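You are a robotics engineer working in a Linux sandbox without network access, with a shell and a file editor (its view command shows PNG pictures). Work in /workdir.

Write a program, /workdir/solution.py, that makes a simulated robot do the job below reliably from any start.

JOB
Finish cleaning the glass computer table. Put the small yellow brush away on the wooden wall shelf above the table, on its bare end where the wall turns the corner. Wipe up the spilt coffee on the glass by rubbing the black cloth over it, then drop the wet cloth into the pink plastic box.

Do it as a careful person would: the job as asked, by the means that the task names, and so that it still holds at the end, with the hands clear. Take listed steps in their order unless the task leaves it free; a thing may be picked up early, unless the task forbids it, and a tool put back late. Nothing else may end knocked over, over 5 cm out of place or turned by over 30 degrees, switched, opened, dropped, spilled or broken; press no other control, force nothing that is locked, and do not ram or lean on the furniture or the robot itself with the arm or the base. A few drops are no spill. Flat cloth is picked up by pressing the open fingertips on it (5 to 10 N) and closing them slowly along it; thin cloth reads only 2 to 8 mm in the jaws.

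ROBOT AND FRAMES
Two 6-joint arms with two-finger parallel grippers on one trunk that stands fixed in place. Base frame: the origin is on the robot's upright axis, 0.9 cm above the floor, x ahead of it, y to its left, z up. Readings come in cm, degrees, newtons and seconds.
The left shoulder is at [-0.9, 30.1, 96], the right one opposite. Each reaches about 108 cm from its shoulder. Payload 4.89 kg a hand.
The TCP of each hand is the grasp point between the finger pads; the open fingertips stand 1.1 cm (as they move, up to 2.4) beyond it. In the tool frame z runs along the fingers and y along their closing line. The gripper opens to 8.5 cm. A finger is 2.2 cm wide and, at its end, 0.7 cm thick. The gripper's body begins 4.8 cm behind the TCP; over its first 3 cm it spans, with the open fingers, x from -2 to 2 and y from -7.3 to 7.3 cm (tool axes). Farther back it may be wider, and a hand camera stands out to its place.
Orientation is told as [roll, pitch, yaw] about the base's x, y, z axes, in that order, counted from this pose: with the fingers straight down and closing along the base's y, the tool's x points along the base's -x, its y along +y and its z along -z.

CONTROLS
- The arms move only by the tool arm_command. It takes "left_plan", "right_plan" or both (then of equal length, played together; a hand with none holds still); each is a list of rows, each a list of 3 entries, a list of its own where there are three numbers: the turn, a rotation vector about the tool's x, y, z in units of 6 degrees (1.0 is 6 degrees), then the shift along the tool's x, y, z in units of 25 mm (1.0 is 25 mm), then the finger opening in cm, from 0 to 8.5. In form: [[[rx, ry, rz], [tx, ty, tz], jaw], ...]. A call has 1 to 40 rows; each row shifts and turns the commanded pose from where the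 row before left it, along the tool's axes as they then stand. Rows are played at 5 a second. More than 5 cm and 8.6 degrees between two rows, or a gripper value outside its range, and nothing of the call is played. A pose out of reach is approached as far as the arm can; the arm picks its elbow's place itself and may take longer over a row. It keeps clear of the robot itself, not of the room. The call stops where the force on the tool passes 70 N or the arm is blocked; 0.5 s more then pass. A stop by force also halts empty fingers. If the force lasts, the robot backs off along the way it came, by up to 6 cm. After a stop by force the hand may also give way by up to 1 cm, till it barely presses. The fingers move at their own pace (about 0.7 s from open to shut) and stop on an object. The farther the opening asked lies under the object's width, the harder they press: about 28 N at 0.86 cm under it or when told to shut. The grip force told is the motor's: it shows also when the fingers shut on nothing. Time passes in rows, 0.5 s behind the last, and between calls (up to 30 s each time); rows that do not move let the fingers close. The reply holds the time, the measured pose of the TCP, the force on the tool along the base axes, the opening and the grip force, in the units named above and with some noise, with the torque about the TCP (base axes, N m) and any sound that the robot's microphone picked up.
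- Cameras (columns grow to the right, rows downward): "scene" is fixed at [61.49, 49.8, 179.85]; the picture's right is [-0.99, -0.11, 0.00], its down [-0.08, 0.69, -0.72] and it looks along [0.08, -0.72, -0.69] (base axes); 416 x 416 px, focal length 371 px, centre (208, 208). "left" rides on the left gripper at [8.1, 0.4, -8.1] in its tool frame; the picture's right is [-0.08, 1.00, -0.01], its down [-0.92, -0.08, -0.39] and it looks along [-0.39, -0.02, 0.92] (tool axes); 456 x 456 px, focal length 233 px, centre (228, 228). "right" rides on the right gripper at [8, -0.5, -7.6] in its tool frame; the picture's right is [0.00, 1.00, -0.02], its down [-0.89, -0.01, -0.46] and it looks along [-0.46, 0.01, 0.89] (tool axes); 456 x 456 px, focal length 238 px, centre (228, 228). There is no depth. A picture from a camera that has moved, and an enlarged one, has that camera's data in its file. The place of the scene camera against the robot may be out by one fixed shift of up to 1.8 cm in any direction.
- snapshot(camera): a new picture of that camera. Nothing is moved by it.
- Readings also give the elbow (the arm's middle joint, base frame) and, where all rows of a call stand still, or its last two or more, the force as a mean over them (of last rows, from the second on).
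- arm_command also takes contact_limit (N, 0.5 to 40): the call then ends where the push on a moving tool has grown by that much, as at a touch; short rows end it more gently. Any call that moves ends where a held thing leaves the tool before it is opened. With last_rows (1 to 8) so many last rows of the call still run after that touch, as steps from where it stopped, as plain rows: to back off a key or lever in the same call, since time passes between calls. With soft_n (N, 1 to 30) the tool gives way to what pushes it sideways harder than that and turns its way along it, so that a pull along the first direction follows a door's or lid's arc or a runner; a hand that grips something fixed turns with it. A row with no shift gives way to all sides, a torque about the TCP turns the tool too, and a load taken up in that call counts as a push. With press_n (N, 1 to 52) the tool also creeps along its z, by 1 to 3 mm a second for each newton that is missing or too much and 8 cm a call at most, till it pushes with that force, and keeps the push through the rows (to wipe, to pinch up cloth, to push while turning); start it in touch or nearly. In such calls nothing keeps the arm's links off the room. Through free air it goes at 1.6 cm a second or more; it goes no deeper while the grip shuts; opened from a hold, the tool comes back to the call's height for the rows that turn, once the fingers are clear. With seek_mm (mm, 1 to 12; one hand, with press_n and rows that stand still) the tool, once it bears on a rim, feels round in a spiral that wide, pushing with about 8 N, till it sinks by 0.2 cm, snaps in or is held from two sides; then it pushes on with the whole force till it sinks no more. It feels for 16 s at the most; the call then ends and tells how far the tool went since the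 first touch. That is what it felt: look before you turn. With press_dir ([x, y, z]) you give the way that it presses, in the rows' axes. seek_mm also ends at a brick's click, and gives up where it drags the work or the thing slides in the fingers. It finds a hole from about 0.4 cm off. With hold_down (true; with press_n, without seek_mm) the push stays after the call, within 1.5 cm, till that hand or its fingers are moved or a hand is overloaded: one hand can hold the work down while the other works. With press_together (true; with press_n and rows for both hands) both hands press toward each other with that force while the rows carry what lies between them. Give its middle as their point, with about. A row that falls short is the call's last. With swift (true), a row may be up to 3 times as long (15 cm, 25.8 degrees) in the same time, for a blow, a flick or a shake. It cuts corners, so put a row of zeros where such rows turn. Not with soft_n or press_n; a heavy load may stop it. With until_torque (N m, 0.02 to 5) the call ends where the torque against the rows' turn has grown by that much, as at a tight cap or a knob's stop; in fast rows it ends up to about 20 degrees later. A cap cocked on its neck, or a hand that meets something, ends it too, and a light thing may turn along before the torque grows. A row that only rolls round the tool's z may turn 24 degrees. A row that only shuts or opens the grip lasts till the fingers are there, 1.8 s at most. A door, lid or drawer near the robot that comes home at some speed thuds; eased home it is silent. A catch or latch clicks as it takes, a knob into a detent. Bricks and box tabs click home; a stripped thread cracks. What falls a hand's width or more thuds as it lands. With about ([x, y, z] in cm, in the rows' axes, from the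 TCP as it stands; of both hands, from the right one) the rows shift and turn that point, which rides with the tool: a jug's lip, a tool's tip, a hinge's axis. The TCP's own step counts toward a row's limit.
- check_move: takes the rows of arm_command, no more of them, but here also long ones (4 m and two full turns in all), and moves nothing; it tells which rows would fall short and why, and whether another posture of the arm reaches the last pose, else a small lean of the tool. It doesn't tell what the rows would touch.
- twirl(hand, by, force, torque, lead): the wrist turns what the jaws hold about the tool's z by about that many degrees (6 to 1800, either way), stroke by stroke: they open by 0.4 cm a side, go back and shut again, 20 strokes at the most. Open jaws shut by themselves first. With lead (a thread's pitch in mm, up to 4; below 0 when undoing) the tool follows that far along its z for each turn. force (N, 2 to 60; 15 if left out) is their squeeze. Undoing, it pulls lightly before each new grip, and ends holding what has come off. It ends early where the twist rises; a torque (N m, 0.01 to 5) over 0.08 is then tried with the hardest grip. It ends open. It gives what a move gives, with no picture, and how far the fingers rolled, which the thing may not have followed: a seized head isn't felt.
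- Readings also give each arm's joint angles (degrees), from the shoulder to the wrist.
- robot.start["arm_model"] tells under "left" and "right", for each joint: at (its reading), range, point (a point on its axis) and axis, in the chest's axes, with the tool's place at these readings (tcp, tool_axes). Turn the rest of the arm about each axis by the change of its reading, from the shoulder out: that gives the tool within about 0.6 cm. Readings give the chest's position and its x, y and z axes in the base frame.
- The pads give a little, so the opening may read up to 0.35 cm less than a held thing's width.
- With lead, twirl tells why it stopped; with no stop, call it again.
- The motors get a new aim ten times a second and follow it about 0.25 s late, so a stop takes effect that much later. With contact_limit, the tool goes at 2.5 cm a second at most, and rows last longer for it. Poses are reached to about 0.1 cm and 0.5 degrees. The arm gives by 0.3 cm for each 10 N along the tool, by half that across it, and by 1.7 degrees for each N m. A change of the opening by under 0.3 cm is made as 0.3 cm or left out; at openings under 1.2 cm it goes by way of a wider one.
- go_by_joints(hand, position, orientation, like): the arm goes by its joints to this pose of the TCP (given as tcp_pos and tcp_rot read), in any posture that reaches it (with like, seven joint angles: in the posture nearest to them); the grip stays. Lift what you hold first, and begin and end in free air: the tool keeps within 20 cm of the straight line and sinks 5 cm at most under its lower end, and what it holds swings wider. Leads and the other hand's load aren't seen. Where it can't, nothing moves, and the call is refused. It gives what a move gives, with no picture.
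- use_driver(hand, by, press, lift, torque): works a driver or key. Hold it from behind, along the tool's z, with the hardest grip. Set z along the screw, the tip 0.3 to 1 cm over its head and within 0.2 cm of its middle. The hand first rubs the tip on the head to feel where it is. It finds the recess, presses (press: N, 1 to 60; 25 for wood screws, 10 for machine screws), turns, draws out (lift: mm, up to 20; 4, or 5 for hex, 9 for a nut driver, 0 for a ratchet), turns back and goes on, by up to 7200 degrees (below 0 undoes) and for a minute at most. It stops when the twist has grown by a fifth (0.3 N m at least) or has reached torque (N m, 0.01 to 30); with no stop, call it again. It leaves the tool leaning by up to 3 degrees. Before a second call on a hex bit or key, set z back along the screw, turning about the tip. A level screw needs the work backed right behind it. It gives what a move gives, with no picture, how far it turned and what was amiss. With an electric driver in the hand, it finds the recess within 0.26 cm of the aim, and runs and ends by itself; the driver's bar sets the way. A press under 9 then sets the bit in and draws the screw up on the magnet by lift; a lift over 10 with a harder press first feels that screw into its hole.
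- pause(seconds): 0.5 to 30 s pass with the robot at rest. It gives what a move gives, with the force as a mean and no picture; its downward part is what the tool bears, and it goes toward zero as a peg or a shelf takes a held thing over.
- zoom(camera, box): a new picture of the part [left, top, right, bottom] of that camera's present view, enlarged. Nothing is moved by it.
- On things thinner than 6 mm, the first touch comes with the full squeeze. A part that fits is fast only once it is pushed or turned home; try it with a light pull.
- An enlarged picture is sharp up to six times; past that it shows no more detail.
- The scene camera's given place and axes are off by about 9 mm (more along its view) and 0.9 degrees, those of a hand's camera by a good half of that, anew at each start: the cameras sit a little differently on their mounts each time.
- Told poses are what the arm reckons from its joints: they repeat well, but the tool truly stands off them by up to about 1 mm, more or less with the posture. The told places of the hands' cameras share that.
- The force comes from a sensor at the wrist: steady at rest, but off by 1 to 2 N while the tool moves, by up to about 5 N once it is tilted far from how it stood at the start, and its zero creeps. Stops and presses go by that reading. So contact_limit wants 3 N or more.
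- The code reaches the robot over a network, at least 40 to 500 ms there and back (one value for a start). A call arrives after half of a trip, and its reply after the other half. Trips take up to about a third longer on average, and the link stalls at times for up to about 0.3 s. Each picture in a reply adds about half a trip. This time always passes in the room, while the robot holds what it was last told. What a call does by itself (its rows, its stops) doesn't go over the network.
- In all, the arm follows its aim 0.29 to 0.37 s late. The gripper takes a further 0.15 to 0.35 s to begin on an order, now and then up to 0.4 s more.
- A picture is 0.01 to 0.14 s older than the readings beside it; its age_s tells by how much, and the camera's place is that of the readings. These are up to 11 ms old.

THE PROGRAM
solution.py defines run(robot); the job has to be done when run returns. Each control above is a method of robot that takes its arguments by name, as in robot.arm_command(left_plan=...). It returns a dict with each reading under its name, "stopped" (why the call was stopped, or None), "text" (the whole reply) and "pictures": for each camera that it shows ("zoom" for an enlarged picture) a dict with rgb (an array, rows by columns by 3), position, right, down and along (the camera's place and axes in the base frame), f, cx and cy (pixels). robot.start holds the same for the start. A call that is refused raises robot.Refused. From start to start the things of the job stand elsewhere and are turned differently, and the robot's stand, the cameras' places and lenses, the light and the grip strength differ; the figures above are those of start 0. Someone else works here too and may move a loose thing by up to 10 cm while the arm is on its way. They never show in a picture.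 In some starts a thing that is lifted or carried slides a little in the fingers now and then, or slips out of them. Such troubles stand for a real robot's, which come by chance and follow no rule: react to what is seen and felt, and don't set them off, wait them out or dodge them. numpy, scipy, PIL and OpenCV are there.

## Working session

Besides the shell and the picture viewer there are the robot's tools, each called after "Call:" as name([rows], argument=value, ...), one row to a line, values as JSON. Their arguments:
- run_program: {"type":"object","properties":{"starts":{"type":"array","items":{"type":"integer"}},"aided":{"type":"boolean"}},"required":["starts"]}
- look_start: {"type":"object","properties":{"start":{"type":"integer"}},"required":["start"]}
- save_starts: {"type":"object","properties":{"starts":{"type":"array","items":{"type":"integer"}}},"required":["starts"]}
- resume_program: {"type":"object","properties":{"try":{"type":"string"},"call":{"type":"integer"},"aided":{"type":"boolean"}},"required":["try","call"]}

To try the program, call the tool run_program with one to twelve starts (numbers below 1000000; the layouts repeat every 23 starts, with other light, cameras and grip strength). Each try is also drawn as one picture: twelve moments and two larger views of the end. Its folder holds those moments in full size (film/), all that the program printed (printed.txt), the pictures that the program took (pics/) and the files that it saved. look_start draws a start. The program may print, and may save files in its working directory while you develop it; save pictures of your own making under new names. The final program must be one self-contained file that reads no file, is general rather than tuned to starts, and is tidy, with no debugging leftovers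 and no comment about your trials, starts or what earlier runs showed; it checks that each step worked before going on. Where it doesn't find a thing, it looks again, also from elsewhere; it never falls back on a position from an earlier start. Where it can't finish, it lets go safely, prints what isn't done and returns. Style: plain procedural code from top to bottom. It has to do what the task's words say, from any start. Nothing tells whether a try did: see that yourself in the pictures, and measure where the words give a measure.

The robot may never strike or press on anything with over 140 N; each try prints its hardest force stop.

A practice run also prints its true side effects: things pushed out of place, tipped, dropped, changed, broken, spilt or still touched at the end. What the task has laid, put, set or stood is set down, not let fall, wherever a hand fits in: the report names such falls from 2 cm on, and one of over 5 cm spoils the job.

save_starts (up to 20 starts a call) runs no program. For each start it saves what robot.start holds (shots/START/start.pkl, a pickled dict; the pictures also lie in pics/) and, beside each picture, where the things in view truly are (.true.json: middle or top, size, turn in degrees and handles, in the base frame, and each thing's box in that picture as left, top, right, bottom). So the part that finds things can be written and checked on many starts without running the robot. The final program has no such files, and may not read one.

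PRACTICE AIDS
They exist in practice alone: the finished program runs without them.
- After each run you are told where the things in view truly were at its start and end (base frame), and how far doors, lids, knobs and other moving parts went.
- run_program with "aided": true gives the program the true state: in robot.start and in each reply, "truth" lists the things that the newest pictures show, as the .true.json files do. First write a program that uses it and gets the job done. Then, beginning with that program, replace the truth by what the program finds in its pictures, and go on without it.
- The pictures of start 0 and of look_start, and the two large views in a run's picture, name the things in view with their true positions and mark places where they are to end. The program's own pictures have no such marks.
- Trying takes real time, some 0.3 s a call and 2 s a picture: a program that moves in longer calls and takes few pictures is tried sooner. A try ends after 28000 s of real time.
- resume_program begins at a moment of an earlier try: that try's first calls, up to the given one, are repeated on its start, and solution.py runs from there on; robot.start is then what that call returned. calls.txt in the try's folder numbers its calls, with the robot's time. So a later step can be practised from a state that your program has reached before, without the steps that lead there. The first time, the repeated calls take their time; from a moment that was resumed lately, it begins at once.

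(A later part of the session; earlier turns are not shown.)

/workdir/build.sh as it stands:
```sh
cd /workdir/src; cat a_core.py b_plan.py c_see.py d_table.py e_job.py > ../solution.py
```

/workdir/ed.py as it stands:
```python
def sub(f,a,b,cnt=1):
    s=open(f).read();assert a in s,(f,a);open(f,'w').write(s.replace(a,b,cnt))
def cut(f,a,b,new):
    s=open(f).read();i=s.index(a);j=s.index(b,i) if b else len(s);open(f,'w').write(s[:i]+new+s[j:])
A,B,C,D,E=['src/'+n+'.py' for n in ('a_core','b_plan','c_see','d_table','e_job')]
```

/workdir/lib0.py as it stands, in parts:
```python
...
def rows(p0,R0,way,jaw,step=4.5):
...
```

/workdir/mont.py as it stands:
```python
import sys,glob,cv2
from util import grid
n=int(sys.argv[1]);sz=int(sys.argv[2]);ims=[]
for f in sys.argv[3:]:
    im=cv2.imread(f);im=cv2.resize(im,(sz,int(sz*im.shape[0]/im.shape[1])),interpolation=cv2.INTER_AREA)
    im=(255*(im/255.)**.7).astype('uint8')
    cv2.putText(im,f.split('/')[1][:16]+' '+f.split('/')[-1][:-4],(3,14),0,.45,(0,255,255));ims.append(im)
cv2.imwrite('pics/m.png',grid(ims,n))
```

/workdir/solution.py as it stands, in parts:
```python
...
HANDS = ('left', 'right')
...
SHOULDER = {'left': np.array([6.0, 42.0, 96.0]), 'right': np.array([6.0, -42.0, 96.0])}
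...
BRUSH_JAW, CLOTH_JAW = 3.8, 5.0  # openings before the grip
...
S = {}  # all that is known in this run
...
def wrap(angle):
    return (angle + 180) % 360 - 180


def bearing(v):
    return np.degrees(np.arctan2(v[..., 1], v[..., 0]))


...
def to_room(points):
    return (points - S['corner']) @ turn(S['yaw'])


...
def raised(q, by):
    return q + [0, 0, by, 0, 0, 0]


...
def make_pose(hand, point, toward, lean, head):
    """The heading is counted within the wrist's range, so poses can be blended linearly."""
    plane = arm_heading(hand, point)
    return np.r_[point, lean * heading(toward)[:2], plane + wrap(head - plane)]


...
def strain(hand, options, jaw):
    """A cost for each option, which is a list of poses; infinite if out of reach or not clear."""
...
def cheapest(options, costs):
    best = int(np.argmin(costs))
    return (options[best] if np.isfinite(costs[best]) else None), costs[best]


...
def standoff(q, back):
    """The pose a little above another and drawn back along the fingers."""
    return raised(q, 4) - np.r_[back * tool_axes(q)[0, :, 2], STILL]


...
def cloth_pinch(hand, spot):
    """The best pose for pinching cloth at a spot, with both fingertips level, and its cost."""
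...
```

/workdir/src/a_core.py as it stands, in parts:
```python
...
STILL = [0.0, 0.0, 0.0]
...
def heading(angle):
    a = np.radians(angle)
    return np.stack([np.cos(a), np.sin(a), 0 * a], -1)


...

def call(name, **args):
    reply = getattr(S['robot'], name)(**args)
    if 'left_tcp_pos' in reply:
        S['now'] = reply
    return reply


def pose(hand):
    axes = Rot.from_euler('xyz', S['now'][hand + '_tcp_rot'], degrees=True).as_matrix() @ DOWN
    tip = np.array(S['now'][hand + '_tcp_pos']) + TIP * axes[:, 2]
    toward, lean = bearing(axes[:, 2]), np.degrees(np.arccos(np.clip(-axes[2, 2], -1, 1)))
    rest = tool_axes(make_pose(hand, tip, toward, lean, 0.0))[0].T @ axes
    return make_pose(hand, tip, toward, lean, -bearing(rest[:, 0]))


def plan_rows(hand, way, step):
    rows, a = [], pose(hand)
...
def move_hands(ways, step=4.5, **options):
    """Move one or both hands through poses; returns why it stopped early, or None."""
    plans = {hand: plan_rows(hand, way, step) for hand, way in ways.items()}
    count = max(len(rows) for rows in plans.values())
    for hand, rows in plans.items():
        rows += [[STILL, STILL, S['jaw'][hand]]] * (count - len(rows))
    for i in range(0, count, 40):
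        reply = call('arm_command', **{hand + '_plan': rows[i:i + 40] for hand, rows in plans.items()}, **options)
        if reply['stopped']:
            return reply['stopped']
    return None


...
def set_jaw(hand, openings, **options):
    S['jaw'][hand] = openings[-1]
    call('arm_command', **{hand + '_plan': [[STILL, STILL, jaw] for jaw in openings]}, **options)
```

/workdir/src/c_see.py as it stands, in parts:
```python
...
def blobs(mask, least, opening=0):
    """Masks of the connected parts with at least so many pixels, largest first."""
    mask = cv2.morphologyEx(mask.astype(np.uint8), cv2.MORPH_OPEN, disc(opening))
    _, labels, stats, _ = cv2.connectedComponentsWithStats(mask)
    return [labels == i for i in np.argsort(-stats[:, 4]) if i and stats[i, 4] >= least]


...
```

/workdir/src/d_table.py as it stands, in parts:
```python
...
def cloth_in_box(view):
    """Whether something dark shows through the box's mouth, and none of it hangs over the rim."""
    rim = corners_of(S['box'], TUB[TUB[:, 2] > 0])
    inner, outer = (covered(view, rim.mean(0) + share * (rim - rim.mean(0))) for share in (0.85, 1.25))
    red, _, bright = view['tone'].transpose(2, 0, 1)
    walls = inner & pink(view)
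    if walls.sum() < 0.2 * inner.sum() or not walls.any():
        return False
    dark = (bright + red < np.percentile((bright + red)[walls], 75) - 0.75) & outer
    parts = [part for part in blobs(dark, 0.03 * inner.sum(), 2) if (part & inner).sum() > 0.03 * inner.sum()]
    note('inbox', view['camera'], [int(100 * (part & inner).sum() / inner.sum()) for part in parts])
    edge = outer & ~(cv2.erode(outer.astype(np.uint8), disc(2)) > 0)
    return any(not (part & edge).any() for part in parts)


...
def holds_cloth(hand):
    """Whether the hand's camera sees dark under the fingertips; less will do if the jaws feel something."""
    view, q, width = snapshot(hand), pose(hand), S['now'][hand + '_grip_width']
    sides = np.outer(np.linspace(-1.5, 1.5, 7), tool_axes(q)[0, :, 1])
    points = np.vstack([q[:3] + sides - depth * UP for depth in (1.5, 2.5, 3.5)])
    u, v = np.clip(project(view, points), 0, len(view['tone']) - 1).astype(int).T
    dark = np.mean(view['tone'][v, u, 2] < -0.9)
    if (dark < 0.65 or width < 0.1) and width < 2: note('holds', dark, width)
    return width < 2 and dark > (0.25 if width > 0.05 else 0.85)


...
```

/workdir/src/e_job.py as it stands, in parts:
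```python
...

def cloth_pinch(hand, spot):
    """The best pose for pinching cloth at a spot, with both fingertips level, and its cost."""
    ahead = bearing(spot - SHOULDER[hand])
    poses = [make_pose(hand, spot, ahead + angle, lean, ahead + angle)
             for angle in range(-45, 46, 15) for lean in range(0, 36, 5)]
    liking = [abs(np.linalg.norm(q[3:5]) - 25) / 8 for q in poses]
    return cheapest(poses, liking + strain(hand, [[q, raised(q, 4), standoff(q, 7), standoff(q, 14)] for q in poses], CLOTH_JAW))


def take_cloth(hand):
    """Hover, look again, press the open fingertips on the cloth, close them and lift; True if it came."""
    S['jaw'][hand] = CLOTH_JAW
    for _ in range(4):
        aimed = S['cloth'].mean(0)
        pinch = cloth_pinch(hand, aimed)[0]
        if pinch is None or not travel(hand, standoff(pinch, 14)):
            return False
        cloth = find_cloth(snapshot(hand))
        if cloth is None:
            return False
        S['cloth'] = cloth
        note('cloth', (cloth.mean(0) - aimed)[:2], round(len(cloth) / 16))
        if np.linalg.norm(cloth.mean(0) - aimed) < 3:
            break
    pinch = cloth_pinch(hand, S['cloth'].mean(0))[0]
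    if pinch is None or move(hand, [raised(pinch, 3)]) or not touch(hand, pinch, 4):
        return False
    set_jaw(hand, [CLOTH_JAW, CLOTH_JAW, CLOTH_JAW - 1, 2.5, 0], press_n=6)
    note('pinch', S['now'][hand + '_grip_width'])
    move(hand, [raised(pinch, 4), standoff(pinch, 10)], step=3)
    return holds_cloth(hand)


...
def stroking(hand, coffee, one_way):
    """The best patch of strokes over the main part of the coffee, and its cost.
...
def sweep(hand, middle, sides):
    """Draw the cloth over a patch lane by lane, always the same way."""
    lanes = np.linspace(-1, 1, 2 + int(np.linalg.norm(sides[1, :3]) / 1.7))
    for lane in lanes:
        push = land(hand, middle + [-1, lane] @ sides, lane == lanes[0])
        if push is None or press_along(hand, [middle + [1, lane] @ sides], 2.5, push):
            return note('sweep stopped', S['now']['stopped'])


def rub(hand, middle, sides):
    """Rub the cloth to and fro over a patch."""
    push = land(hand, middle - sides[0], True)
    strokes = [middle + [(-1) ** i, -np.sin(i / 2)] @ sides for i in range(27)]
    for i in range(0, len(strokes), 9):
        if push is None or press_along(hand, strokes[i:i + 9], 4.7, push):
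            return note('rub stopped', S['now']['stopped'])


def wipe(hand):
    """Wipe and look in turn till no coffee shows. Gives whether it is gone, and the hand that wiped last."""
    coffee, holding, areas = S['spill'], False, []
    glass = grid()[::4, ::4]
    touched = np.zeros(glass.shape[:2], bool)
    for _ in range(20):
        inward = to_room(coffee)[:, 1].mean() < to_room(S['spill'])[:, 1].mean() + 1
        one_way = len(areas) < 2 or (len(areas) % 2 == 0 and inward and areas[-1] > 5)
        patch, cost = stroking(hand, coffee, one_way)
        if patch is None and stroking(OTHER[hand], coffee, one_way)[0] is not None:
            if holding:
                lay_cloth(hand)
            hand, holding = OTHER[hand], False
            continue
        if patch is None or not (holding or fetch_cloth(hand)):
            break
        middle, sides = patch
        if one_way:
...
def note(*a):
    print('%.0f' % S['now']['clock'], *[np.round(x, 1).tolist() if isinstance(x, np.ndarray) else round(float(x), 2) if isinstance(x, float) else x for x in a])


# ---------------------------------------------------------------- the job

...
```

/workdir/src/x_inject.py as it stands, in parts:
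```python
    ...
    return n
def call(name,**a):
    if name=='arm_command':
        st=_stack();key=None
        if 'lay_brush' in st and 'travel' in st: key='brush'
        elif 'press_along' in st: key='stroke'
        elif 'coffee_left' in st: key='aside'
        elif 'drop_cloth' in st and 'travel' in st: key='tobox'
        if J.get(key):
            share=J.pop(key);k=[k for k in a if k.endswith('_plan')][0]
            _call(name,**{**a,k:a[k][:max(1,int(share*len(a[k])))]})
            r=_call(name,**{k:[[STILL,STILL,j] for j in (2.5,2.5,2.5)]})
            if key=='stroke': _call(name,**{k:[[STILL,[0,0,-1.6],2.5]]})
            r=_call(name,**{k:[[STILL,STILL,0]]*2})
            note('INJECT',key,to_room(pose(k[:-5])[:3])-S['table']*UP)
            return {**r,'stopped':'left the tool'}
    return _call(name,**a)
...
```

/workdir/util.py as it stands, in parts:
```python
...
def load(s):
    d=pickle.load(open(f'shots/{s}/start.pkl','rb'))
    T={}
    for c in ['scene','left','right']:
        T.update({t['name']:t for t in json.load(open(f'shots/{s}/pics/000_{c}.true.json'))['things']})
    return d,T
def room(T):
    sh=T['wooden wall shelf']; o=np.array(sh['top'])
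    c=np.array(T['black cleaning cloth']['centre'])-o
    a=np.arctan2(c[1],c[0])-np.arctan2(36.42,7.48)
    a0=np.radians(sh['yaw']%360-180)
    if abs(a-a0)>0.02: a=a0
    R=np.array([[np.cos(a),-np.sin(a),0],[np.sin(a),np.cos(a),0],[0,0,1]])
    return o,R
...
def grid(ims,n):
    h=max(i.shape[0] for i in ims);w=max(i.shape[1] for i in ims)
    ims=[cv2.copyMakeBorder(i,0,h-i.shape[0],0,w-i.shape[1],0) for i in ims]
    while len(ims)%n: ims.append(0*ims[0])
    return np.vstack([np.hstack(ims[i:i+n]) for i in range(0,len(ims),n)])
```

View /workdir/pics/m.png

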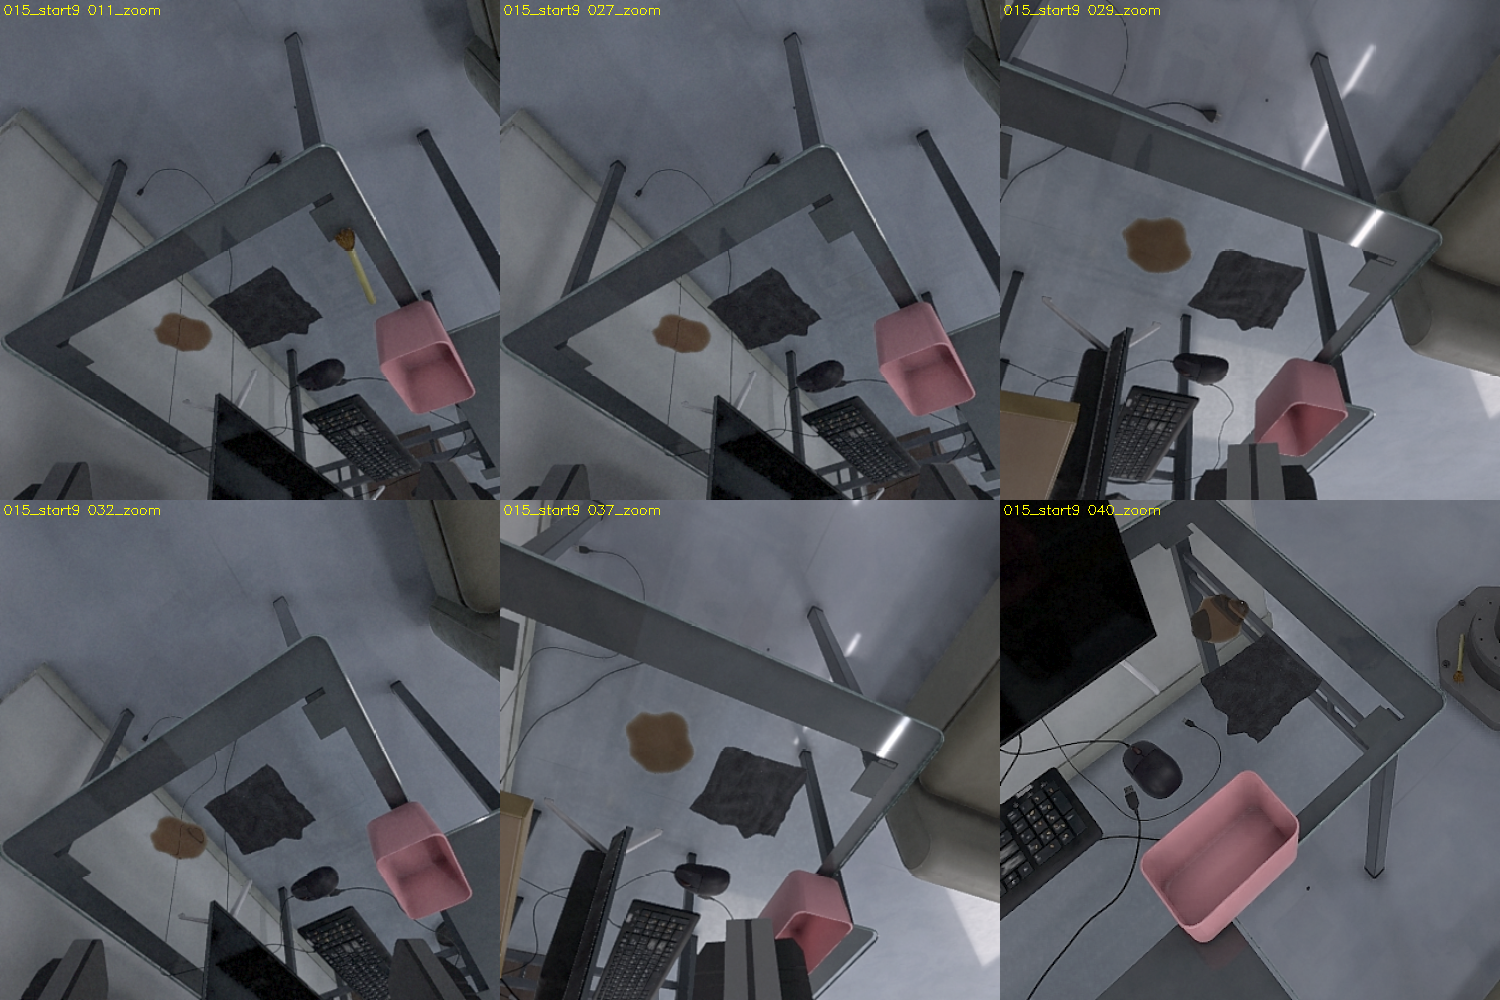

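```bash
cd /workdir && tail -12 runs/015_start12/printed.txt; ls runs/015_start12/pics/*.png | tail -16 | xargs -n1 basename | tr '\n' ' '; tail -8 runs/015_start17/printed.txt;  ls runs/015_start17/pics/*.png | tail -8 | xargs -n1 basename | tr '\n' ' '; python3 mont.py 3 500 $(ls runs/015_start12/pics/*zoom.png | tail -6) $(ls runs/015_start17/pics/*.png | tail -3)
```

```text
131 INJECT aside [17.6, 23.9, 12.2]
131 holds 0.0 0.0
131 rub lS c3 89.3 [18, 11]
141 cloth [-0.0, 0.7] 54
150 pinch 0.4
184 rub lS c3 0.0 
191 INJECT tobox [37.7, 35.5, 22.3]
191 holds 0.0 0.0
191 inbox left []
195 inbox scene []
195 holds 0.19 0.0
Not done: the cloth was not seen in the box.
134_left.png 139_left.png 140_left.png 142_scene.png 143_zoom.png 144_left.png 145_left.png 146_zoom.png 147_left.png 148_zoom.png 149_left.png 150_zoom.png 151_left.png 152_zoom.png 153_left.png 154_zoom.png 147 rub lS c2 90.0 [20, 12]
158 cloth [0.1, 0.2] 23
170 pinch 0.44
207 rub lS c2 0.0 
216 INJECT tobox [38.5, 37.2, 21.3]
216 holds 0.14 0.0
216 inbox left []
221 inbox scene [4]
138_right.png 139_zoom.png 140_left.png 141_left.png 146_left.png 147_left.png 149_scene.png 150_zoom.png 
```

View /workdir/pics/m.png

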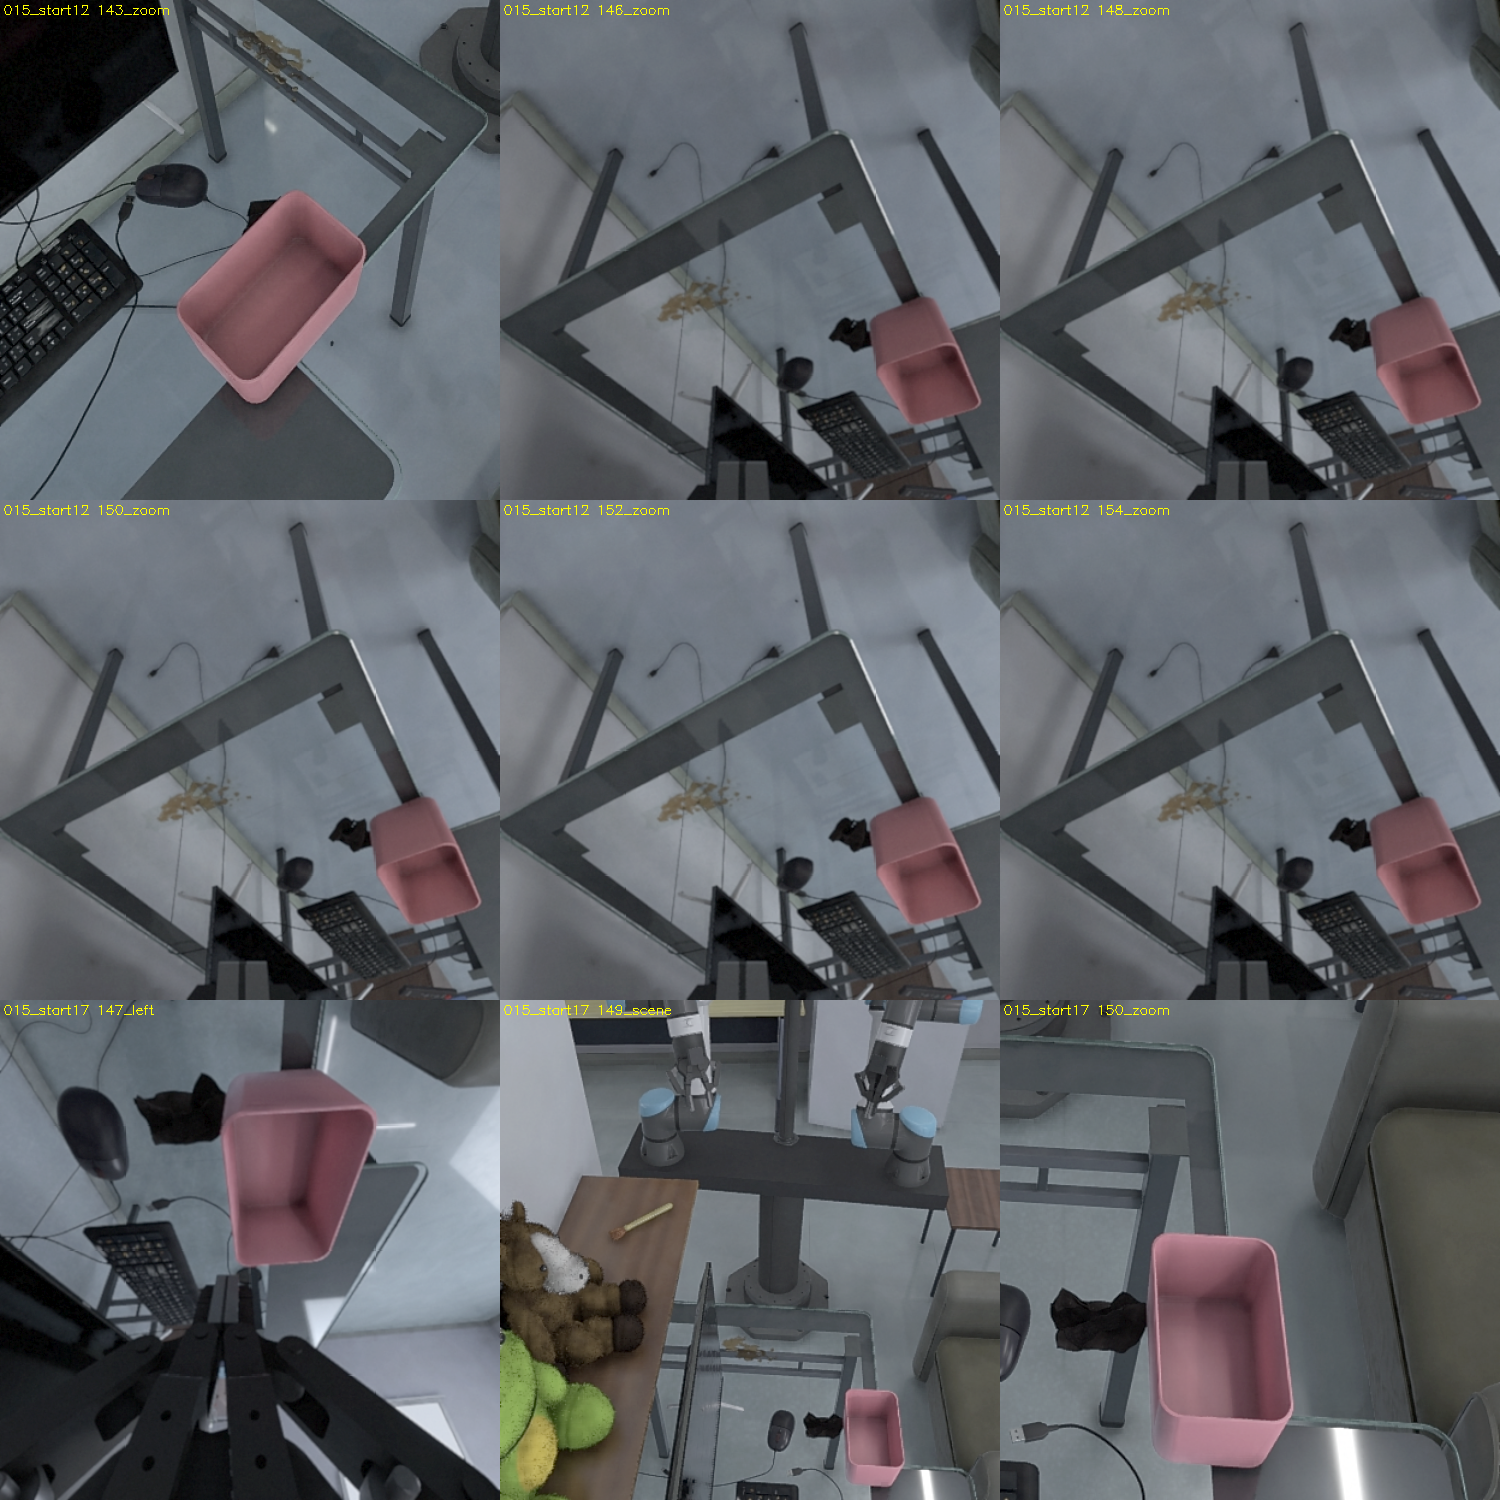

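```bash
cd /workdir && cat mock.py mk.sh t16.py amt.py; nproc
```

```text
import sys,time,traceback
from util import load,room
import numpy as np
np.set_printoptions(precision=1,suppress=True,linewidth=170)
exec(open('solution.py').read())
VERB='-v' in sys.argv;RND='-r' in sys.argv
W={}
_note=note
def note(*a):
    if VERB:_note(*a)
    if a[0]=='rub':W['ev'].append('{%s %s}'%a[1:3])
class Rob:
    class Refused(Exception):pass
    def __init__(s,d):
        s.start=d;s.st={h:(np.array(d[h+'_tcp_pos']),DOWN.copy()) for h in HANDS};s.t=0;s.w={h:8.5 for h in HANDS}
    def arm_command(s,contact_limit=None,press_n=None,press_dir=None,**pl):
        stop=None;n=len(list(pl.values())[0]);assert 0<n<=40
        for i in range(n):
            for k,rows in pl.items():
                h=k[:-5];r,t,j=rows[i];p,A=s.st[h];assert np.linalg.norm(r)*6<=8.6 and np.linalg.norm(t)*2.5<=5
                p=p+A@np.array(t)*2.5;A=A@Rot.from_rotvec(np.radians(np.array(r)*6)).as_matrix();s.st[h]=p,A
                tip=p+TIP*A[:,2]
                if j<1 and s.w[h]>1.3:
                    if np.linalg.norm(tip-W['brush'][:3])<4: W['held']=h,'brush'
                    else: W['held']=h,'cloth'
                    W['ev'].append('%s:%s l%.0f'%(h[0],W['held'][1][0],np.degrees(np.arccos(min(1,-A[2,2])))))
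                if W.get('held') and W['held'][0]==h:
                    if j>1.6:
                        z=W['shelf'] if tip[2]>W['shelf']-3 else W['table']
                        W[W['held'][1]]=np.r_[tip[:2],z,bearing(A[:,0])];W['held']=None;W['ev'].append('>%s l%.0f'%((to_room(tip)-[0,0,z]).round().astype(int).tolist(),np.degrees(np.arccos(min(1,-A[2,2])))))
                    elif W['held'][1]=='brush': j=1.1
                s.w[h]=j
                S['now']=s.rep(None)
                if 'box' in S:
                    sp,g=margins(h,pose(h)[None],j);W['gap']=min(W['gap'],(g[0],s.t,str(to_room(tip).round())+'/'.join(f.name for f in traceback.extract_stack()[2:-3])));W['spare']=min(W['spare'],sp[0])
                if press_n and np.any(t):W['wiper']=h
                z=W['shelf'] if tip[2]>W['shelf']-3 else W['table']
                if contact_limit and tip[2]<z+.1: stop='touch'
            s.t+=.2
            if stop:break
        s.t+=.8
        return s.rep(stop)
    def rep(s,stop):
        r={'stopped':stop,'clock':s.t}
        for h,(p,A) in s.st.items(): r.update({h+'_tcp_pos':p,h+'_tcp_rot':Rot.from_matrix(A@DOWN).as_euler('xyz',degrees=True),h+'_grip_width':s.w[h],h+'_force':[0,0,0]})
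        return r
def sq(c): return c[:3]+np.array([[x,y,0] for x in np.arange(-6.5,7,.5) for y in np.arange(-6.5,7,.5)])@turn(S['yaw']).T
def snapshot(c):return {'camera':c,'eye':np.zeros(3)}
def close_up(c,p):return snapshot(c)
def find_room(v):S.update(W['room']);return True
def fit_shelf(h):pass
def find_spill(v):return None
def find_box(v):return W['room']['box']
def find_brush(v,level='table'):return W['brush'] if (level=='table')==(W['brush'][2]<100) else None
def find_cloth(v):return sq(W['cloth'])
def holds_cloth(h):return W.get('held')==(h,'cloth')
def cloth_in_box(v):return True
def follow_box(v):pass
def find_coffee(v):W['n']+=1;return S['spill'][:0 if W['n']>3 else None]
def read_table(v):
    g=grid();p=to_room(g);S['spill']=g[np.linalg.norm(g-W['pud'],axis=-1)<5];S['edge']=2.3;S['cloth']=sq(W['cloth']);S['clutter']=(p[...,0]>36)&(p[...,1]<30);return True
for s in [int(a) for a in sys.argv[1:] if a.isdigit()] or range(23):
    d,T=load(s);o,R=room(T);b=T['pink plastic box'];br=T['small yellow brush'];t=o[2]-41.1;W.clear()
    W.update(ev=[],n=0,gap=(99,0,''),spare=99,shelf=o[2],table=t,pud=o+R@[4.5,20.5,-41.1],brush=np.r_[br['centre'][:2],t,br['yaw']],cloth=np.r_[T['black cleaning cloth']['centre'][:2],t])
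    W['room']=dict(yaw=bearing(R[:,0]),corner=(o+R@[-15,13,0])*[1,1,0],shelf=o[2],table=t,depth=27.5,box=np.r_[b['centre'][:2],t,b['yaw']+90,b['size'][1],b['size'][0],b['size'][2]])
    if RND:
        while 1:
            p=W['brush'][:3]+np.random.uniform(4,10)*heading(np.random.uniform(0,360));a=W['brush'][3]+np.random.uniform(-20,20);x=(p-o)@R
            e=(p+np.outer([-7,0,8],heading(a))-o)@R
            if x[0]>-11 and x[1]<57 and not np.any((e[:,0]>17)&(e[:,1]>48)):break
        W['brush']=np.r_[p,a];W['ev'].append(str(np.r_[x[:2],wrap(a-W['room']['yaw'])].round()))
    t0=time.time();rb=Rob(d);run(rb)
    print(s,'t%.0f cpu%.0f gap%.1f@%.0f%s sp%.1f'%(rb.t,time.time()-t0,*W['gap'],W['spare']),'|',' '.join(W['ev']),flush=True)
export OMP_NUM_THREADS=1; python3 mock.py $1 0 1 2 3 4 5 6 7 8 9 10 > m1.txt 2>&1 & python3 mock.py $1 11 12 13 14 15 16 17 18 19 20 21 22 > m2.txt 2>&1; wait; cat m1.txt m2.txt
import glob,sys
from amt import pic
import numpy as np
exec(open('solution.py').read())
S['now']={'clock':0}
for s,box in ((114,[102,25,74.2,6,19,11.8,10.6]),(92,[0]*7),(120,[78.8,-72.2,75.4,307.8,18.8,11.5,10.6])):
    d='runs/013_start%d/'%s
    L=[l for l in open(d+'printed.txt') if ' box ' in l];print(L)
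    box=np.array(eval(L[2 if s!=120 else 1].split(' ',3)[3].rsplit(' ',1)[0]))
    S['grey']={}
    for c in('left','right','scene'):tint(pic(d+'pics/000_%s.png'%c),c)
    F=sorted(glob.glob(d+'pics/*.png'))[-10:]
    cam=F[2].split('_')[-1][:-4]
    v=tint(pic(F[2]),cam)
    for sh in ([0,0,0],[8,5,0],[-8,5,10],[0,-10,-15],[7,-7,0]):
        S['box']=box+[sh[0],sh[1],0,sh[2],0,0,0];follow_box(v);print(sh,(S['box']-box)[[0,1,3]])
    S['box']=box;follow_box(v)
    print(cloth_in_box(tint(pic(F[7]),cam)))
    v=tint(pic(F[9]),'scene');follow_box(v);print((S['box']-box)[[0,1,3]],cloth_in_box(v))
    v=tint(pic(d+'pics/000_scene.png'),'scene');print('empty',cloth_in_box(v))
import sys,glob,re
from util import *
def pic(f):
    p=json.load(open(f[:-4]+'.json'));p={k:np.array(v) if isinstance(v,list) else v for k,v in p.items()};p['rgb']=cv2.imread(f)[:,:,::-1].copy();return p
if __name__=='__main__':
  for run in sys.argv[1:]:
    s=int(re.search(r'start(\d+)',run)[1])%23;d,T=load(s);o,R=room(T);out=[]
    for f in sorted(glob.glob(run+'/pics/*zoom.png')):
        im=cv2.GaussianBlur(ortho(pic(f),o,R,-41.1,(-5,14),(10,31),5).astype(np.float32),(0,0),1)+1
        bg=np.percentile(im.reshape(-1,3),85,axis=0)
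        L=np.log(im/bg);w=L[...,0]-L[...,2];m=(w>.15)&(L[...,0]>-.7)
        if (L[...,0]<-.9).mean()<.03: out.append('%s: A%.0f w%.2f S%.0f'%(f[-12:-9],m.sum()/25,np.median(w[m]) if m.any() else 0,w[m].sum()/25))
    print(run,' | '.join(out))
2
```

```bash
cd /workdir && grep -h "inbox" runs/01[345]*/printed.txt | tr '\n' ';'; echo; grep -h "drop\|^[0-9]* box" runs/01[345]*/printed.txt | tr '\n' ';'; echo; grep -h "carried" runs/0*/printed.txt | tr '\n' ';'
```

```text
316 inbox left [(np.float64(0.3), np.float64(0.04))];322 inbox right [(np.float64(0.3), np.float64(0.03))];474 inbox left [(np.float64(0.2), np.float64(0.0))];363 inbox left [(np.float64(0.19), np.float64(0.01))];460 inbox right [(np.float64(0.29), np.float64(0.06))];347 inbox left [(np.float64(0.28), np.float64(0.01))];241 inbox left [(np.float64(0.17), np.float64(0.0))];361 inbox left [(np.float64(0.32), np.float64(0.05))];306 inbox left [(np.float64(0.25), np.float64(0.03))];329 inbox right [(np.float64(0.2), np.float64(0.16))];178 inbox left [];182 inbox scene [];214 inbox left [24];191 inbox left [];195 inbox scene [];250 inbox left [22];214 inbox right [32];216 inbox left [];221 inbox scene [4];176 inbox left [20];185 inbox left [];190 inbox scene [];220 inbox left [20];208 inbox left [26];136 inbox left [];140 inbox scene [];182 inbox left [29];
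4 box left [102.5, 24.3, 72.9, 5.6, 18.7, 11.0, 9.7] 0.18;4 box right [100.1, 24.5, 72.9, 5.8, 18.7, 10.8, 9.5] 0.16;67 box left [101.2, 24.3, 74.2, 5.1, 18.7, 10.9, 9.6] 0.14;67 box right [99.0, 23.5, 74.2, 6.5, 18.6, 10.8, 9.4] 0.21;359 drop [99.1, 23.8, 81.7, 19.9, 1.4, 5.8];364 box left [101.3, 24.6, 74.2, 6.6, 18.6, 10.8, 9.5] 0.46;364 box right [99.0, 23.5, 74.2, 5.9, 18.6, 10.7, 9.3] 0.28;7 box left [78.1, -71.4, 76.4, 308.0, 18.8, 11.6, 10.6] 0.12;7 box right [76.8, -70.5, 76.4, 310.7, 18.7, 11.4, 10.4] 0.27;39 box left [78.8, -72.3, 75.4, 307.8, 18.8, 11.6, 10.6] 0.13;39 box right [77.4, -70.8, 75.4, 306.8, 18.7, 11.2, 10.3] 0.5;168 drop [77.5, -70.8, 83.9, 0.0, -0.0, -52.7];173 box right [78.0, -71.7, 75.4, 308.8, 18.7, 11.5, 10.4] 0.13;173 box left [78.8, -72.2, 75.4, 307.8, 18.8, 11.5, 10.6] 0.14;4 box left [102.5, 8.5, 73.2, 354.6, 20.0, 12.2, 11.3] 0.24;4 box right [102.4, 7.5, 73.2, 352.5, 19.9, 12.0, 11.1] 0.19;39 box left [101.9, 8.5, 74.2, 354.4, 20.0, 12.2, 11.3] 0.16;39 box right [101.7, 7.0, 74.1, 353.9, 19.9, 12.1, 11.1] 0.13;331 drop [100.8, 7.8, 83.4, 34.9, -2.9, -5.9];336 box right [100.3, 6.7, 74.2, 353.7, 20.0, 12.0, 11.3] 0.57;6 box left [102.9, 15.6, 75.5, 1.9, 19.2, 11.7, 10.3] 0.18;6 box right [102.7, 16.0, 75.5, 3.0, 19.2, 11.6, 10.2] 0.22;4 box left [100.1, 27.1, 73.2, 5.8, 20.5, 12.4, 10.9] 0.23;4 box right [101.0, 27.4, 73.2, 6.0, 20.5, 12.3, 10.8] 0.24;4 box left [105.4, 3.4, 75.2, 354.3, 18.6, 11.0, 10.0] 0.13;4 box right [106.1, 4.7, 75.2, 356.0, 18.7, 11.0, 10.0] 0.25;305 box [98.7, 25.4, 75.0, 6.7] [-0.5, 0.0, 1.0];312 drop 15.0 7.92 None;312 box [78.3, -71.8, 75.4, 308.9] [-0.5, 0.5, 1.0];318 drop 0.0 8.63 None;462 box [100.8, 19.2, 73.7, 0.4] [-0.5, -0.5, -1.0];470 drop 25.0 8.75 None;351 box [103.7, 18.2, 76.1, 5.5] [-1.0, -0.5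, 3.0];358 drop 30.0 9.0 None;449 box [102.9, 1.6, 75.7, 359.2] [0.5, 0.0, 3.0];456 drop 45.0 10.51 None;337 box [103.0, 3.2, 75.7, 349.8] [1.5, 0.0, -5.0];343 drop 40.0 12.0 None;231 box [97.4, 29.8, 75.8, 5.3] [0.0, 0.0, -2.0];237 drop 15.0 8.63 None;349 box [103.4, 16.4, 75.0, 5.3] [0.0, 0.5, 3.0];357 drop 30.0 8.36 None;296 box [100.3, 26.8, 74.3, 5.2] [0.5, 0.0, -1.0];302 drop 20.0 8.82 None;319 box [104.9, 2.9, 75.4, 354.0] [-0.5, -1.0, -1.0];326 drop 55.0 14.11 None;203 box [98.1, 24.2, 74.9, 7.8] [-0.5, -1.0, 3.0];209 drop 15.0 7.93 None;235 box [101.5, 18.4, 74.8, -1.5] [4.0, -9.0, -3.0];238 box [101.0, 20.4, 74.8, 1.5] [-0.5, 2.0, 3.0];246 drop 25.0 8.65 None;200 box [103.1, 1.8, 75.1, 362.9] [1.5, -9.0, 7.0];203 box [103.6, 1.3, 75.1, 358.9] [0.5, -0.5, -4.0];210 drop 50.0 10.62 None;164 box [97.2, 17.2, 76.1, 5.0] [-2.0, -9.5, 3.0];166 box [97.2, 17.7, 76.1, -0.0] [0.0, 0.5, -5.0];172 drop 20.0 8.29 None;210 box [96.5, 19.8, 75.3, 3.8] [0.0, 0.0, 1.0];216 drop 15.0 8.24 None;192 box [99.5, 28.1, 74.8, -3.3] [-1.0, 10.0, -11.0];195 box [100.0, 27.6, 74.8, 13.7] [0.5, -0.5, 17.0];203 drop 20.0 8.63 None;171 box [101.4, 16.1, 75.5, 6.9] [1.0, -0.5, 5.0];178 drop 25.0 7.87 None;
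24 carried True None 1.23;53 carried True None 1.23;27 carried True None 1.04;26 carried True None 1.23;31 carried False stopped in row 17 (right hand): the held thing left the tool; the commanded pose is now the measured one 0.0;22 carried False stopped in row 9 (right hand): the held thing left the tool; the commanded pose is now the measured one 0.0;46 carried False stopped in row 21 (right hand): the held thing left the tool; the commanded pose is now the measured one 0.0;26 carried False stopped in row 25 (right hand): the held thing left the tool; the commanded pose is now the measured one 0.0;28 carried True None 1.25;28 carried True None 1.2;32 carried True None 1.23;24 carried True None 1.25;24 carried True None 1.23;32 carried True None 1.23;25 carried True None 1.23;28 carried True None 1.23;27 carried False None 0.0;51 carried True None 1.24;33 carried False None 0.0;64 carried True None 1.23;41 carried False None 0.0;66 carried True None 1.23;103 carried True None 1.23;29 carried False None 0.0;55 carried True None 1.24;35 carried False None 0.0;73 carried True None 1.26;29 carried False None 0.0;54 carried True None 1.22;26 carried False None 0.0;49 carried True None 1.22;30 carried False None 0.0;57 carried True None 1.24;26 carried False None 0.0;
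```

```bash
cd /workdir && cp -r src src_015 && cat > t21.py <<'EOF'
import sys,time
from util import load,room
import numpy as np
np.set_printoptions(precision=1,suppress=True,linewidth=170)
exec(open('solution.py').read())
def wide(hand, spot):
    ahead = bearing(spot - SHOULDER[hand])
    poses = [make_pose(hand, spot, ahead + angle, lean, ahead + angle)
             for angle in range(-105, 106, 15) for lean in range(0, 46, 5)]
    liking = [abs(np.linalg.norm(q[3:5]) - 25) / 8 for q in poses]
    return cheapest(poses, liking + strain(hand, [[q, raised(q, 4), standoff(q, 7), standoff(q, 14)] for q in poses], CLOTH_JAW))
for s in range(23):
    d,T=load(s);o,R=room(T);b=T['pink plastic box'];t=o[2]-41.1
    S.clear();S.update(now=d,jaw={h:8.5 for h in HANDS},lens={h:np.array([8,0,-10.3]) for h in HANDS})
    S.update(yaw=bearing(R[:,0]),corner=(o+R@[-15,13,0])*[1,1,0],shelf=o[2],table=t,depth=27.5,box=np.r_[b['centre'][:2],t,b['yaw']+90,b['size'][1],b['size'][0],b['size'][2]])
    g=grid();S['spill']=g[np.linalg.norm(g-(o+R@[4.5,20.5,-41.1]),axis=-1)<5]
    out=[]
    for dx,dy in ((-6,-9.5),(-9,-9.5),(-12,-8),(-14,0),(-2,-9.5)):
        spot=S['box'][:3]+R@[dx,dy,0]
        a=min((cloth_pinch(h,spot) for h in HANDS),key=lambda r:r[1]);w=min((wide(h,spot) for h in HANDS),key=lambda r:r[1])
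        out.append('%.0f/%.0f %s'%(a[1],w[1],'' if w[0] is None else 'l%.0f h%.0f'%(np.hypot(*w[0][3:5]),wrap(w[0][5]-S['yaw']))))
    print(s,to_room(S['box'][:3])[:2],' | '.join(out))
EOF
python3 t21.py
```

```text
0 [42.8 42.4] inf/inf  | inf/24 l40 h40 | 5/4 l25 h40 | 3/3 l25 h-0 | inf/inf 
1 [43.  42.2] inf/15 l30 h53 | 19/5 l25 h52 | 3/2 l25 h37 | 2/2 l25 h-3 | inf/24 l35 h38
2 [42.9 42.4] inf/inf  | inf/23 l40 h36 | 4/3 l25 h36 | 3/3 l25 h-5 | inf/inf 
3 [42.9 42.4] inf/16 l30 h51 | 23/6 l25 h51 | 3/3 l25 h36 | 2/2 l25 h-5 | inf/28 l40 h37
4 [43.9 42.1] inf/inf  | inf/18 l35 h53 | 5/4 l25 h38 | 3/3 l25 h-3 | inf/inf 
5 [42.9 42.3] 21/21 l20 h55 | 10/10 l15 h56 | 3/3 l20 h43 | 3/3 l25 h5 | inf/inf 
6 [42.8 42.3] inf/inf  | inf/10 l25 h54 | 4/3 l25 h39 | 2/2 l25 h-1 | inf/inf 
7 [42.8 42.5] inf/inf  | inf/inf  | 4/4 l25 h15 | 2/2 l25 h-3 | inf/inf 
8 [43.8 42.1] inf/inf  | inf/16 l35 h55 | 5/4 l25 h41 | 3/3 l25 h0 | inf/inf 
9 [42.9 42.3] inf/27 l40 h37 | 23/11 l25 h36 | 3/3 l25 h36 | 2/2 l25 h-4 | inf/inf 
10 [43.9 42. ] inf/inf  | inf/inf  | 5/4 l25 h38 | 3/3 l25 h-2 | inf/inf 
11 [43.  42.3] inf/inf  | inf/10 l25 h51 | 4/3 l25 h36 | 2/2 l25 h-4 | inf/inf 
12 [43.8 42.1] inf/inf  | inf/inf  | 5/4 l25 h40 | 3/3 l25 h-1 | inf/inf 
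13 [42.9 42.2] inf/12 l25 h55 | 17/5 l25 h54 | 3/2 l25 h40 | 2/2 l25 h-1 | inf/22 l30 h41
14 [42.9 42.4] inf/inf  | 13/13 l10 h41 | 3/3 l20 h28 | 2/2 l25 h-7 | inf/inf 
15 [43.9 42. ] inf/inf  | inf/inf  | 5/4 l25 h42 | 3/3 l25 h1 | inf/inf 
16 [43.9 42. ] inf/inf  | inf/inf  | 5/4 l25 h39 | 3/3 l25 h-2 | inf/inf 
17 [42.9 42.3] inf/27 l40 h43 | 20/10 l25 h42 | 3/3 l25 h43 | 2/2 l25 h2 | inf/inf 
18 [42.9 42.3] inf/26 l35 h54 | inf/7 l25 h68 | 5/4 l25 h38 | 3/3 l25 h-2 | inf/inf 
19 [43.9 42. ] inf/inf  | inf/25 l40 h40 | 5/4 l25 h40 | 3/3 l25 h-1 | inf/inf 
20 [42.9 42.3] inf/22 l35 h52 | inf/9 l25 h51 | 4/3 l25 h36 | 2/2 l25 h-5 | inf/inf 
21 [42.9 42.4] inf/25 l30 h39 | 18/8 l25 h38 | 3/2 l25 h38 | 2/2 l25 h-2 | inf/inf 
22 [42.9 42.3] inf/25 l35 h38 | 20/5 l25 h52 | 3/2 l25 h37 | 2/2 l25 h-3 | inf/inf 
```

```bash
cd /workdir && cat > tidy1.py <<'EOF'
from ed import *
import re
# ---- refusals count as stops
cut(A,"def call(name","def pose(hand)",'''def call(name, **args):
    reply = getattr(S['robot'], name)(**args)
    if 'left_tcp_pos' in reply:
        S['now'] = reply
    return reply


def play(plans, **options):
    """Play rows for one or both hands; returns why they were stopped or refused, or None."""
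    try:
        return call('arm_command', **{hand + '_plan': rows for hand, rows in plans.items()}, **options)['stopped']
    except S['robot'].Refused as refusal:
        return f'refused: {refusal}'


''')
sub(A,'''        reply = call('arm_command', **{hand + '_plan': rows[i:i + 40] for hand, rows in plans.items()}, **options)
        if reply['stopped']:
            return reply['stopped']
''','''        if stopped := play({hand: rows[i:i + 40] for hand, rows in plans.items()}, **options):
            return stopped
''')
sub(A,"    call('arm_command', **{hand + '_plan': [[STILL, STILL, jaw] for jaw in openings]}, **options)","    play({hand: [[STILL, STILL, jaw] for jaw in openings]}, **options)")
# ---- notes out
sub(D,"    if (dark < 0.65 or width < 0.1) and width < 2: note('holds', dark, width)\n","")
sub(E,"            return note('sweep stopped', S['now']['stopped'])","            return")
sub(E,"            return note('rub stopped', S['now']['stopped'])","            return")
cut(E,"def note(*a)","# ---------------------------------------------------------------- the job","")
for f in (B,D,E):
    s=open(f).read();s=re.sub(r"(?m)^ *note\(.*\n","",s);assert 'note(' not in s;open(f,'w').write(s)
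sub(E,"patch, cost = stroking(hand, coffee, one_way)\n","patch = stroking(hand, coffee, one_way)[0]\n")
# ---- cloth in the box
sub(D,"parts = [part for part in blobs(dark, 0.03 * inner.sum(), 2) if (part & inner).sum() > 0.03 * inner.sum()]",
      "parts = [part for part in blobs(dark, 50, 2) if (part & inner).sum() > 0.08 * inner.sum()]")
# ---- more ways to pinch
cut(E,"def cloth_pinch","def take_cloth",'''def cloth_pinch(hand, spot):
    """The best pose for pinching cloth at a spot, or just short of it, with both fingertips level, and its cost."""
    ahead, poses, costs = bearing(spot - SHOULDER[hand]), [], []
    for short, angle, lean in itertools.product((0, 2.2), range(-75, 76, 15), range(0, 41, 5)):
        poses.append(make_pose(hand, spot - short * heading(ahead + angle), ahead + angle, lean, ahead + angle))
        costs.append(2 * short + abs(lean - 25) / 8 + max(abs(angle) - 45, 0) / 10)
    options = [[q, raised(q, 4), standoff(q, 7), standoff(q, 14)] for q in poses]
    return cheapest(poses, costs + strain(hand, options, CLOTH_JAW))


''')
EOF
python3 tidy1.py && sh build.sh && sed -i 's/a=min((cloth_pinch(h,spot) for h in HANDS),key=lambda r:r\[1\]);w=min((wide(h,spot) for h in HANDS),key=lambda r:r\[1\])/a=w=min((cloth_pinch(h,spot) for h in HANDS),key=lambda r:r[1])/' t21.py && python3 t21.py | cut -c1-120; awk 'length>120{print FILENAME": "FNR": "length}' src/[a-e]_*.py
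```

```text
0 [42.8 42.4] 18/18 l35 h40 | 10/10 l25 h40 | 5/5 l25 h25 | 3/3 l25 h-0 | inf/inf 
1 [43.  42.2] 11/11 l25 h38 | 8/8 l25 h22 | 3/3 l25 h22 | 2/2 l25 h-3 | 13/13 l30 h38
2 [42.9 42.4] 31/31 l40 h25 | 10/10 l25 h21 | 4/4 l25 h27 | 3/3 l25 h-5 | inf/inf 
3 [42.9 42.4] 12/12 l25 h36 | 8/8 l25 h21 | 3/3 l25 h21 | 2/2 l25 h-5 | 14/14 l30 h37
4 [43.9 42.1] 19/19 l25 h38 | 11/11 l25 h38 | 5/5 l25 h23 | 3/3 l25 h-3 | 20/20 l35 h39
5 [42.9 42.3] 13/13 l20 h40 | 8/8 l15 h41 | 3/3 l20 h43 | 3/3 l25 h5 | 23/23 l25 h38
6 [42.8 42.3] 15/15 l25 h39 | 9/9 l25 h24 | 4/4 l25 h24 | 2/2 l25 h-1 | 16/16 l30 h40
7 [42.8 42.5] inf/inf  | 9/9 l25 h13 | 4/4 l25 h15 | 2/2 l25 h-3 | inf/inf 
8 [43.8 42.1] 17/17 l25 h41 | 10/10 l25 h40 | 5/5 l25 h26 | 3/3 l25 h0 | inf/inf 
9 [42.9 42.3] 13/13 l25 h37 | 8/8 l25 h21 | 3/3 l25 h21 | 2/2 l25 h-4 | inf/inf 
10 [43.9 42. ] inf/inf  | 12/12 l30 h38 | 5/5 l25 h23 | 3/3 l25 h-2 | inf/inf 
11 [43.  42.3] 16/16 l25 h37 | 10/10 l25 h36 | 4/4 l25 h21 | 2/2 l25 h-4 | 17/17 l35 h38
12 [43.8 42.1] 21/21 l30 h40 | 11/11 l25 h40 | 5/5 l25 h25 | 3/3 l25 h-1 | inf/inf 
13 [42.9 42.2] 11/11 l25 h40 | 8/8 l25 h24 | 3/3 l25 h25 | 2/2 l25 h-1 | 12/12 l25 h41
14 [42.9 42.4] 18/18 l20 h25 | 9/9 l25 h11 | 3/3 l20 h28 | 2/2 l25 h-7 | inf/inf 
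15 [43.9 42. ] inf/inf  | 11/11 l25 h41 | 5/5 l25 h27 | 3/3 l25 h1 | inf/inf 
16 [43.9 42. ] inf/inf  | 14/14 l25 h23 | 5/5 l25 h24 | 3/3 l25 h-2 | inf/inf 
17 [42.9 42.3] 13/13 l30 h43 | 8/8 l25 h27 | 3/3 l25 h28 | 2/2 l25 h2 | 24/24 l40 h29
18 [42.9 42.3] 12/12 l25 h54 | 10/10 l25 h38 | 5/5 l25 h23 | 3/3 l25 h-2 | 18/18 l30 h40
19 [43.9 42. ] 18/18 l35 h40 | 10/10 l25 h40 | 5/5 l25 h25 | 3/3 l25 h-1 | inf/inf 
20 [42.9 42.3] 15/15 l25 h37 | 9/9 l25 h21 | 4/4 l25 h21 | 2/2 l25 h-5 | 17/17 l35 h37
21 [42.9 42.4] 11/11 l25 h39 | 8/8 l25 h23 | 3/3 l25 h23 | 2/2 l25 h-2 | 28/28 l40 h25
22 [42.9 42.3] 11/11 l25 h38 | 8/8 l25 h22 | 3/3 l25 h22 | 2/2 l25 h-3 | 15/15 l35 h39
src/e_job.py: 58: 124
src/e_job.py: 73: 136
src/e_job.py: 320: 123
src/e_job.py: 325: 129
src/e_job.py: 330: 129
src/e_job.py: 423: 131
src/e_job.py: 492: 129
```

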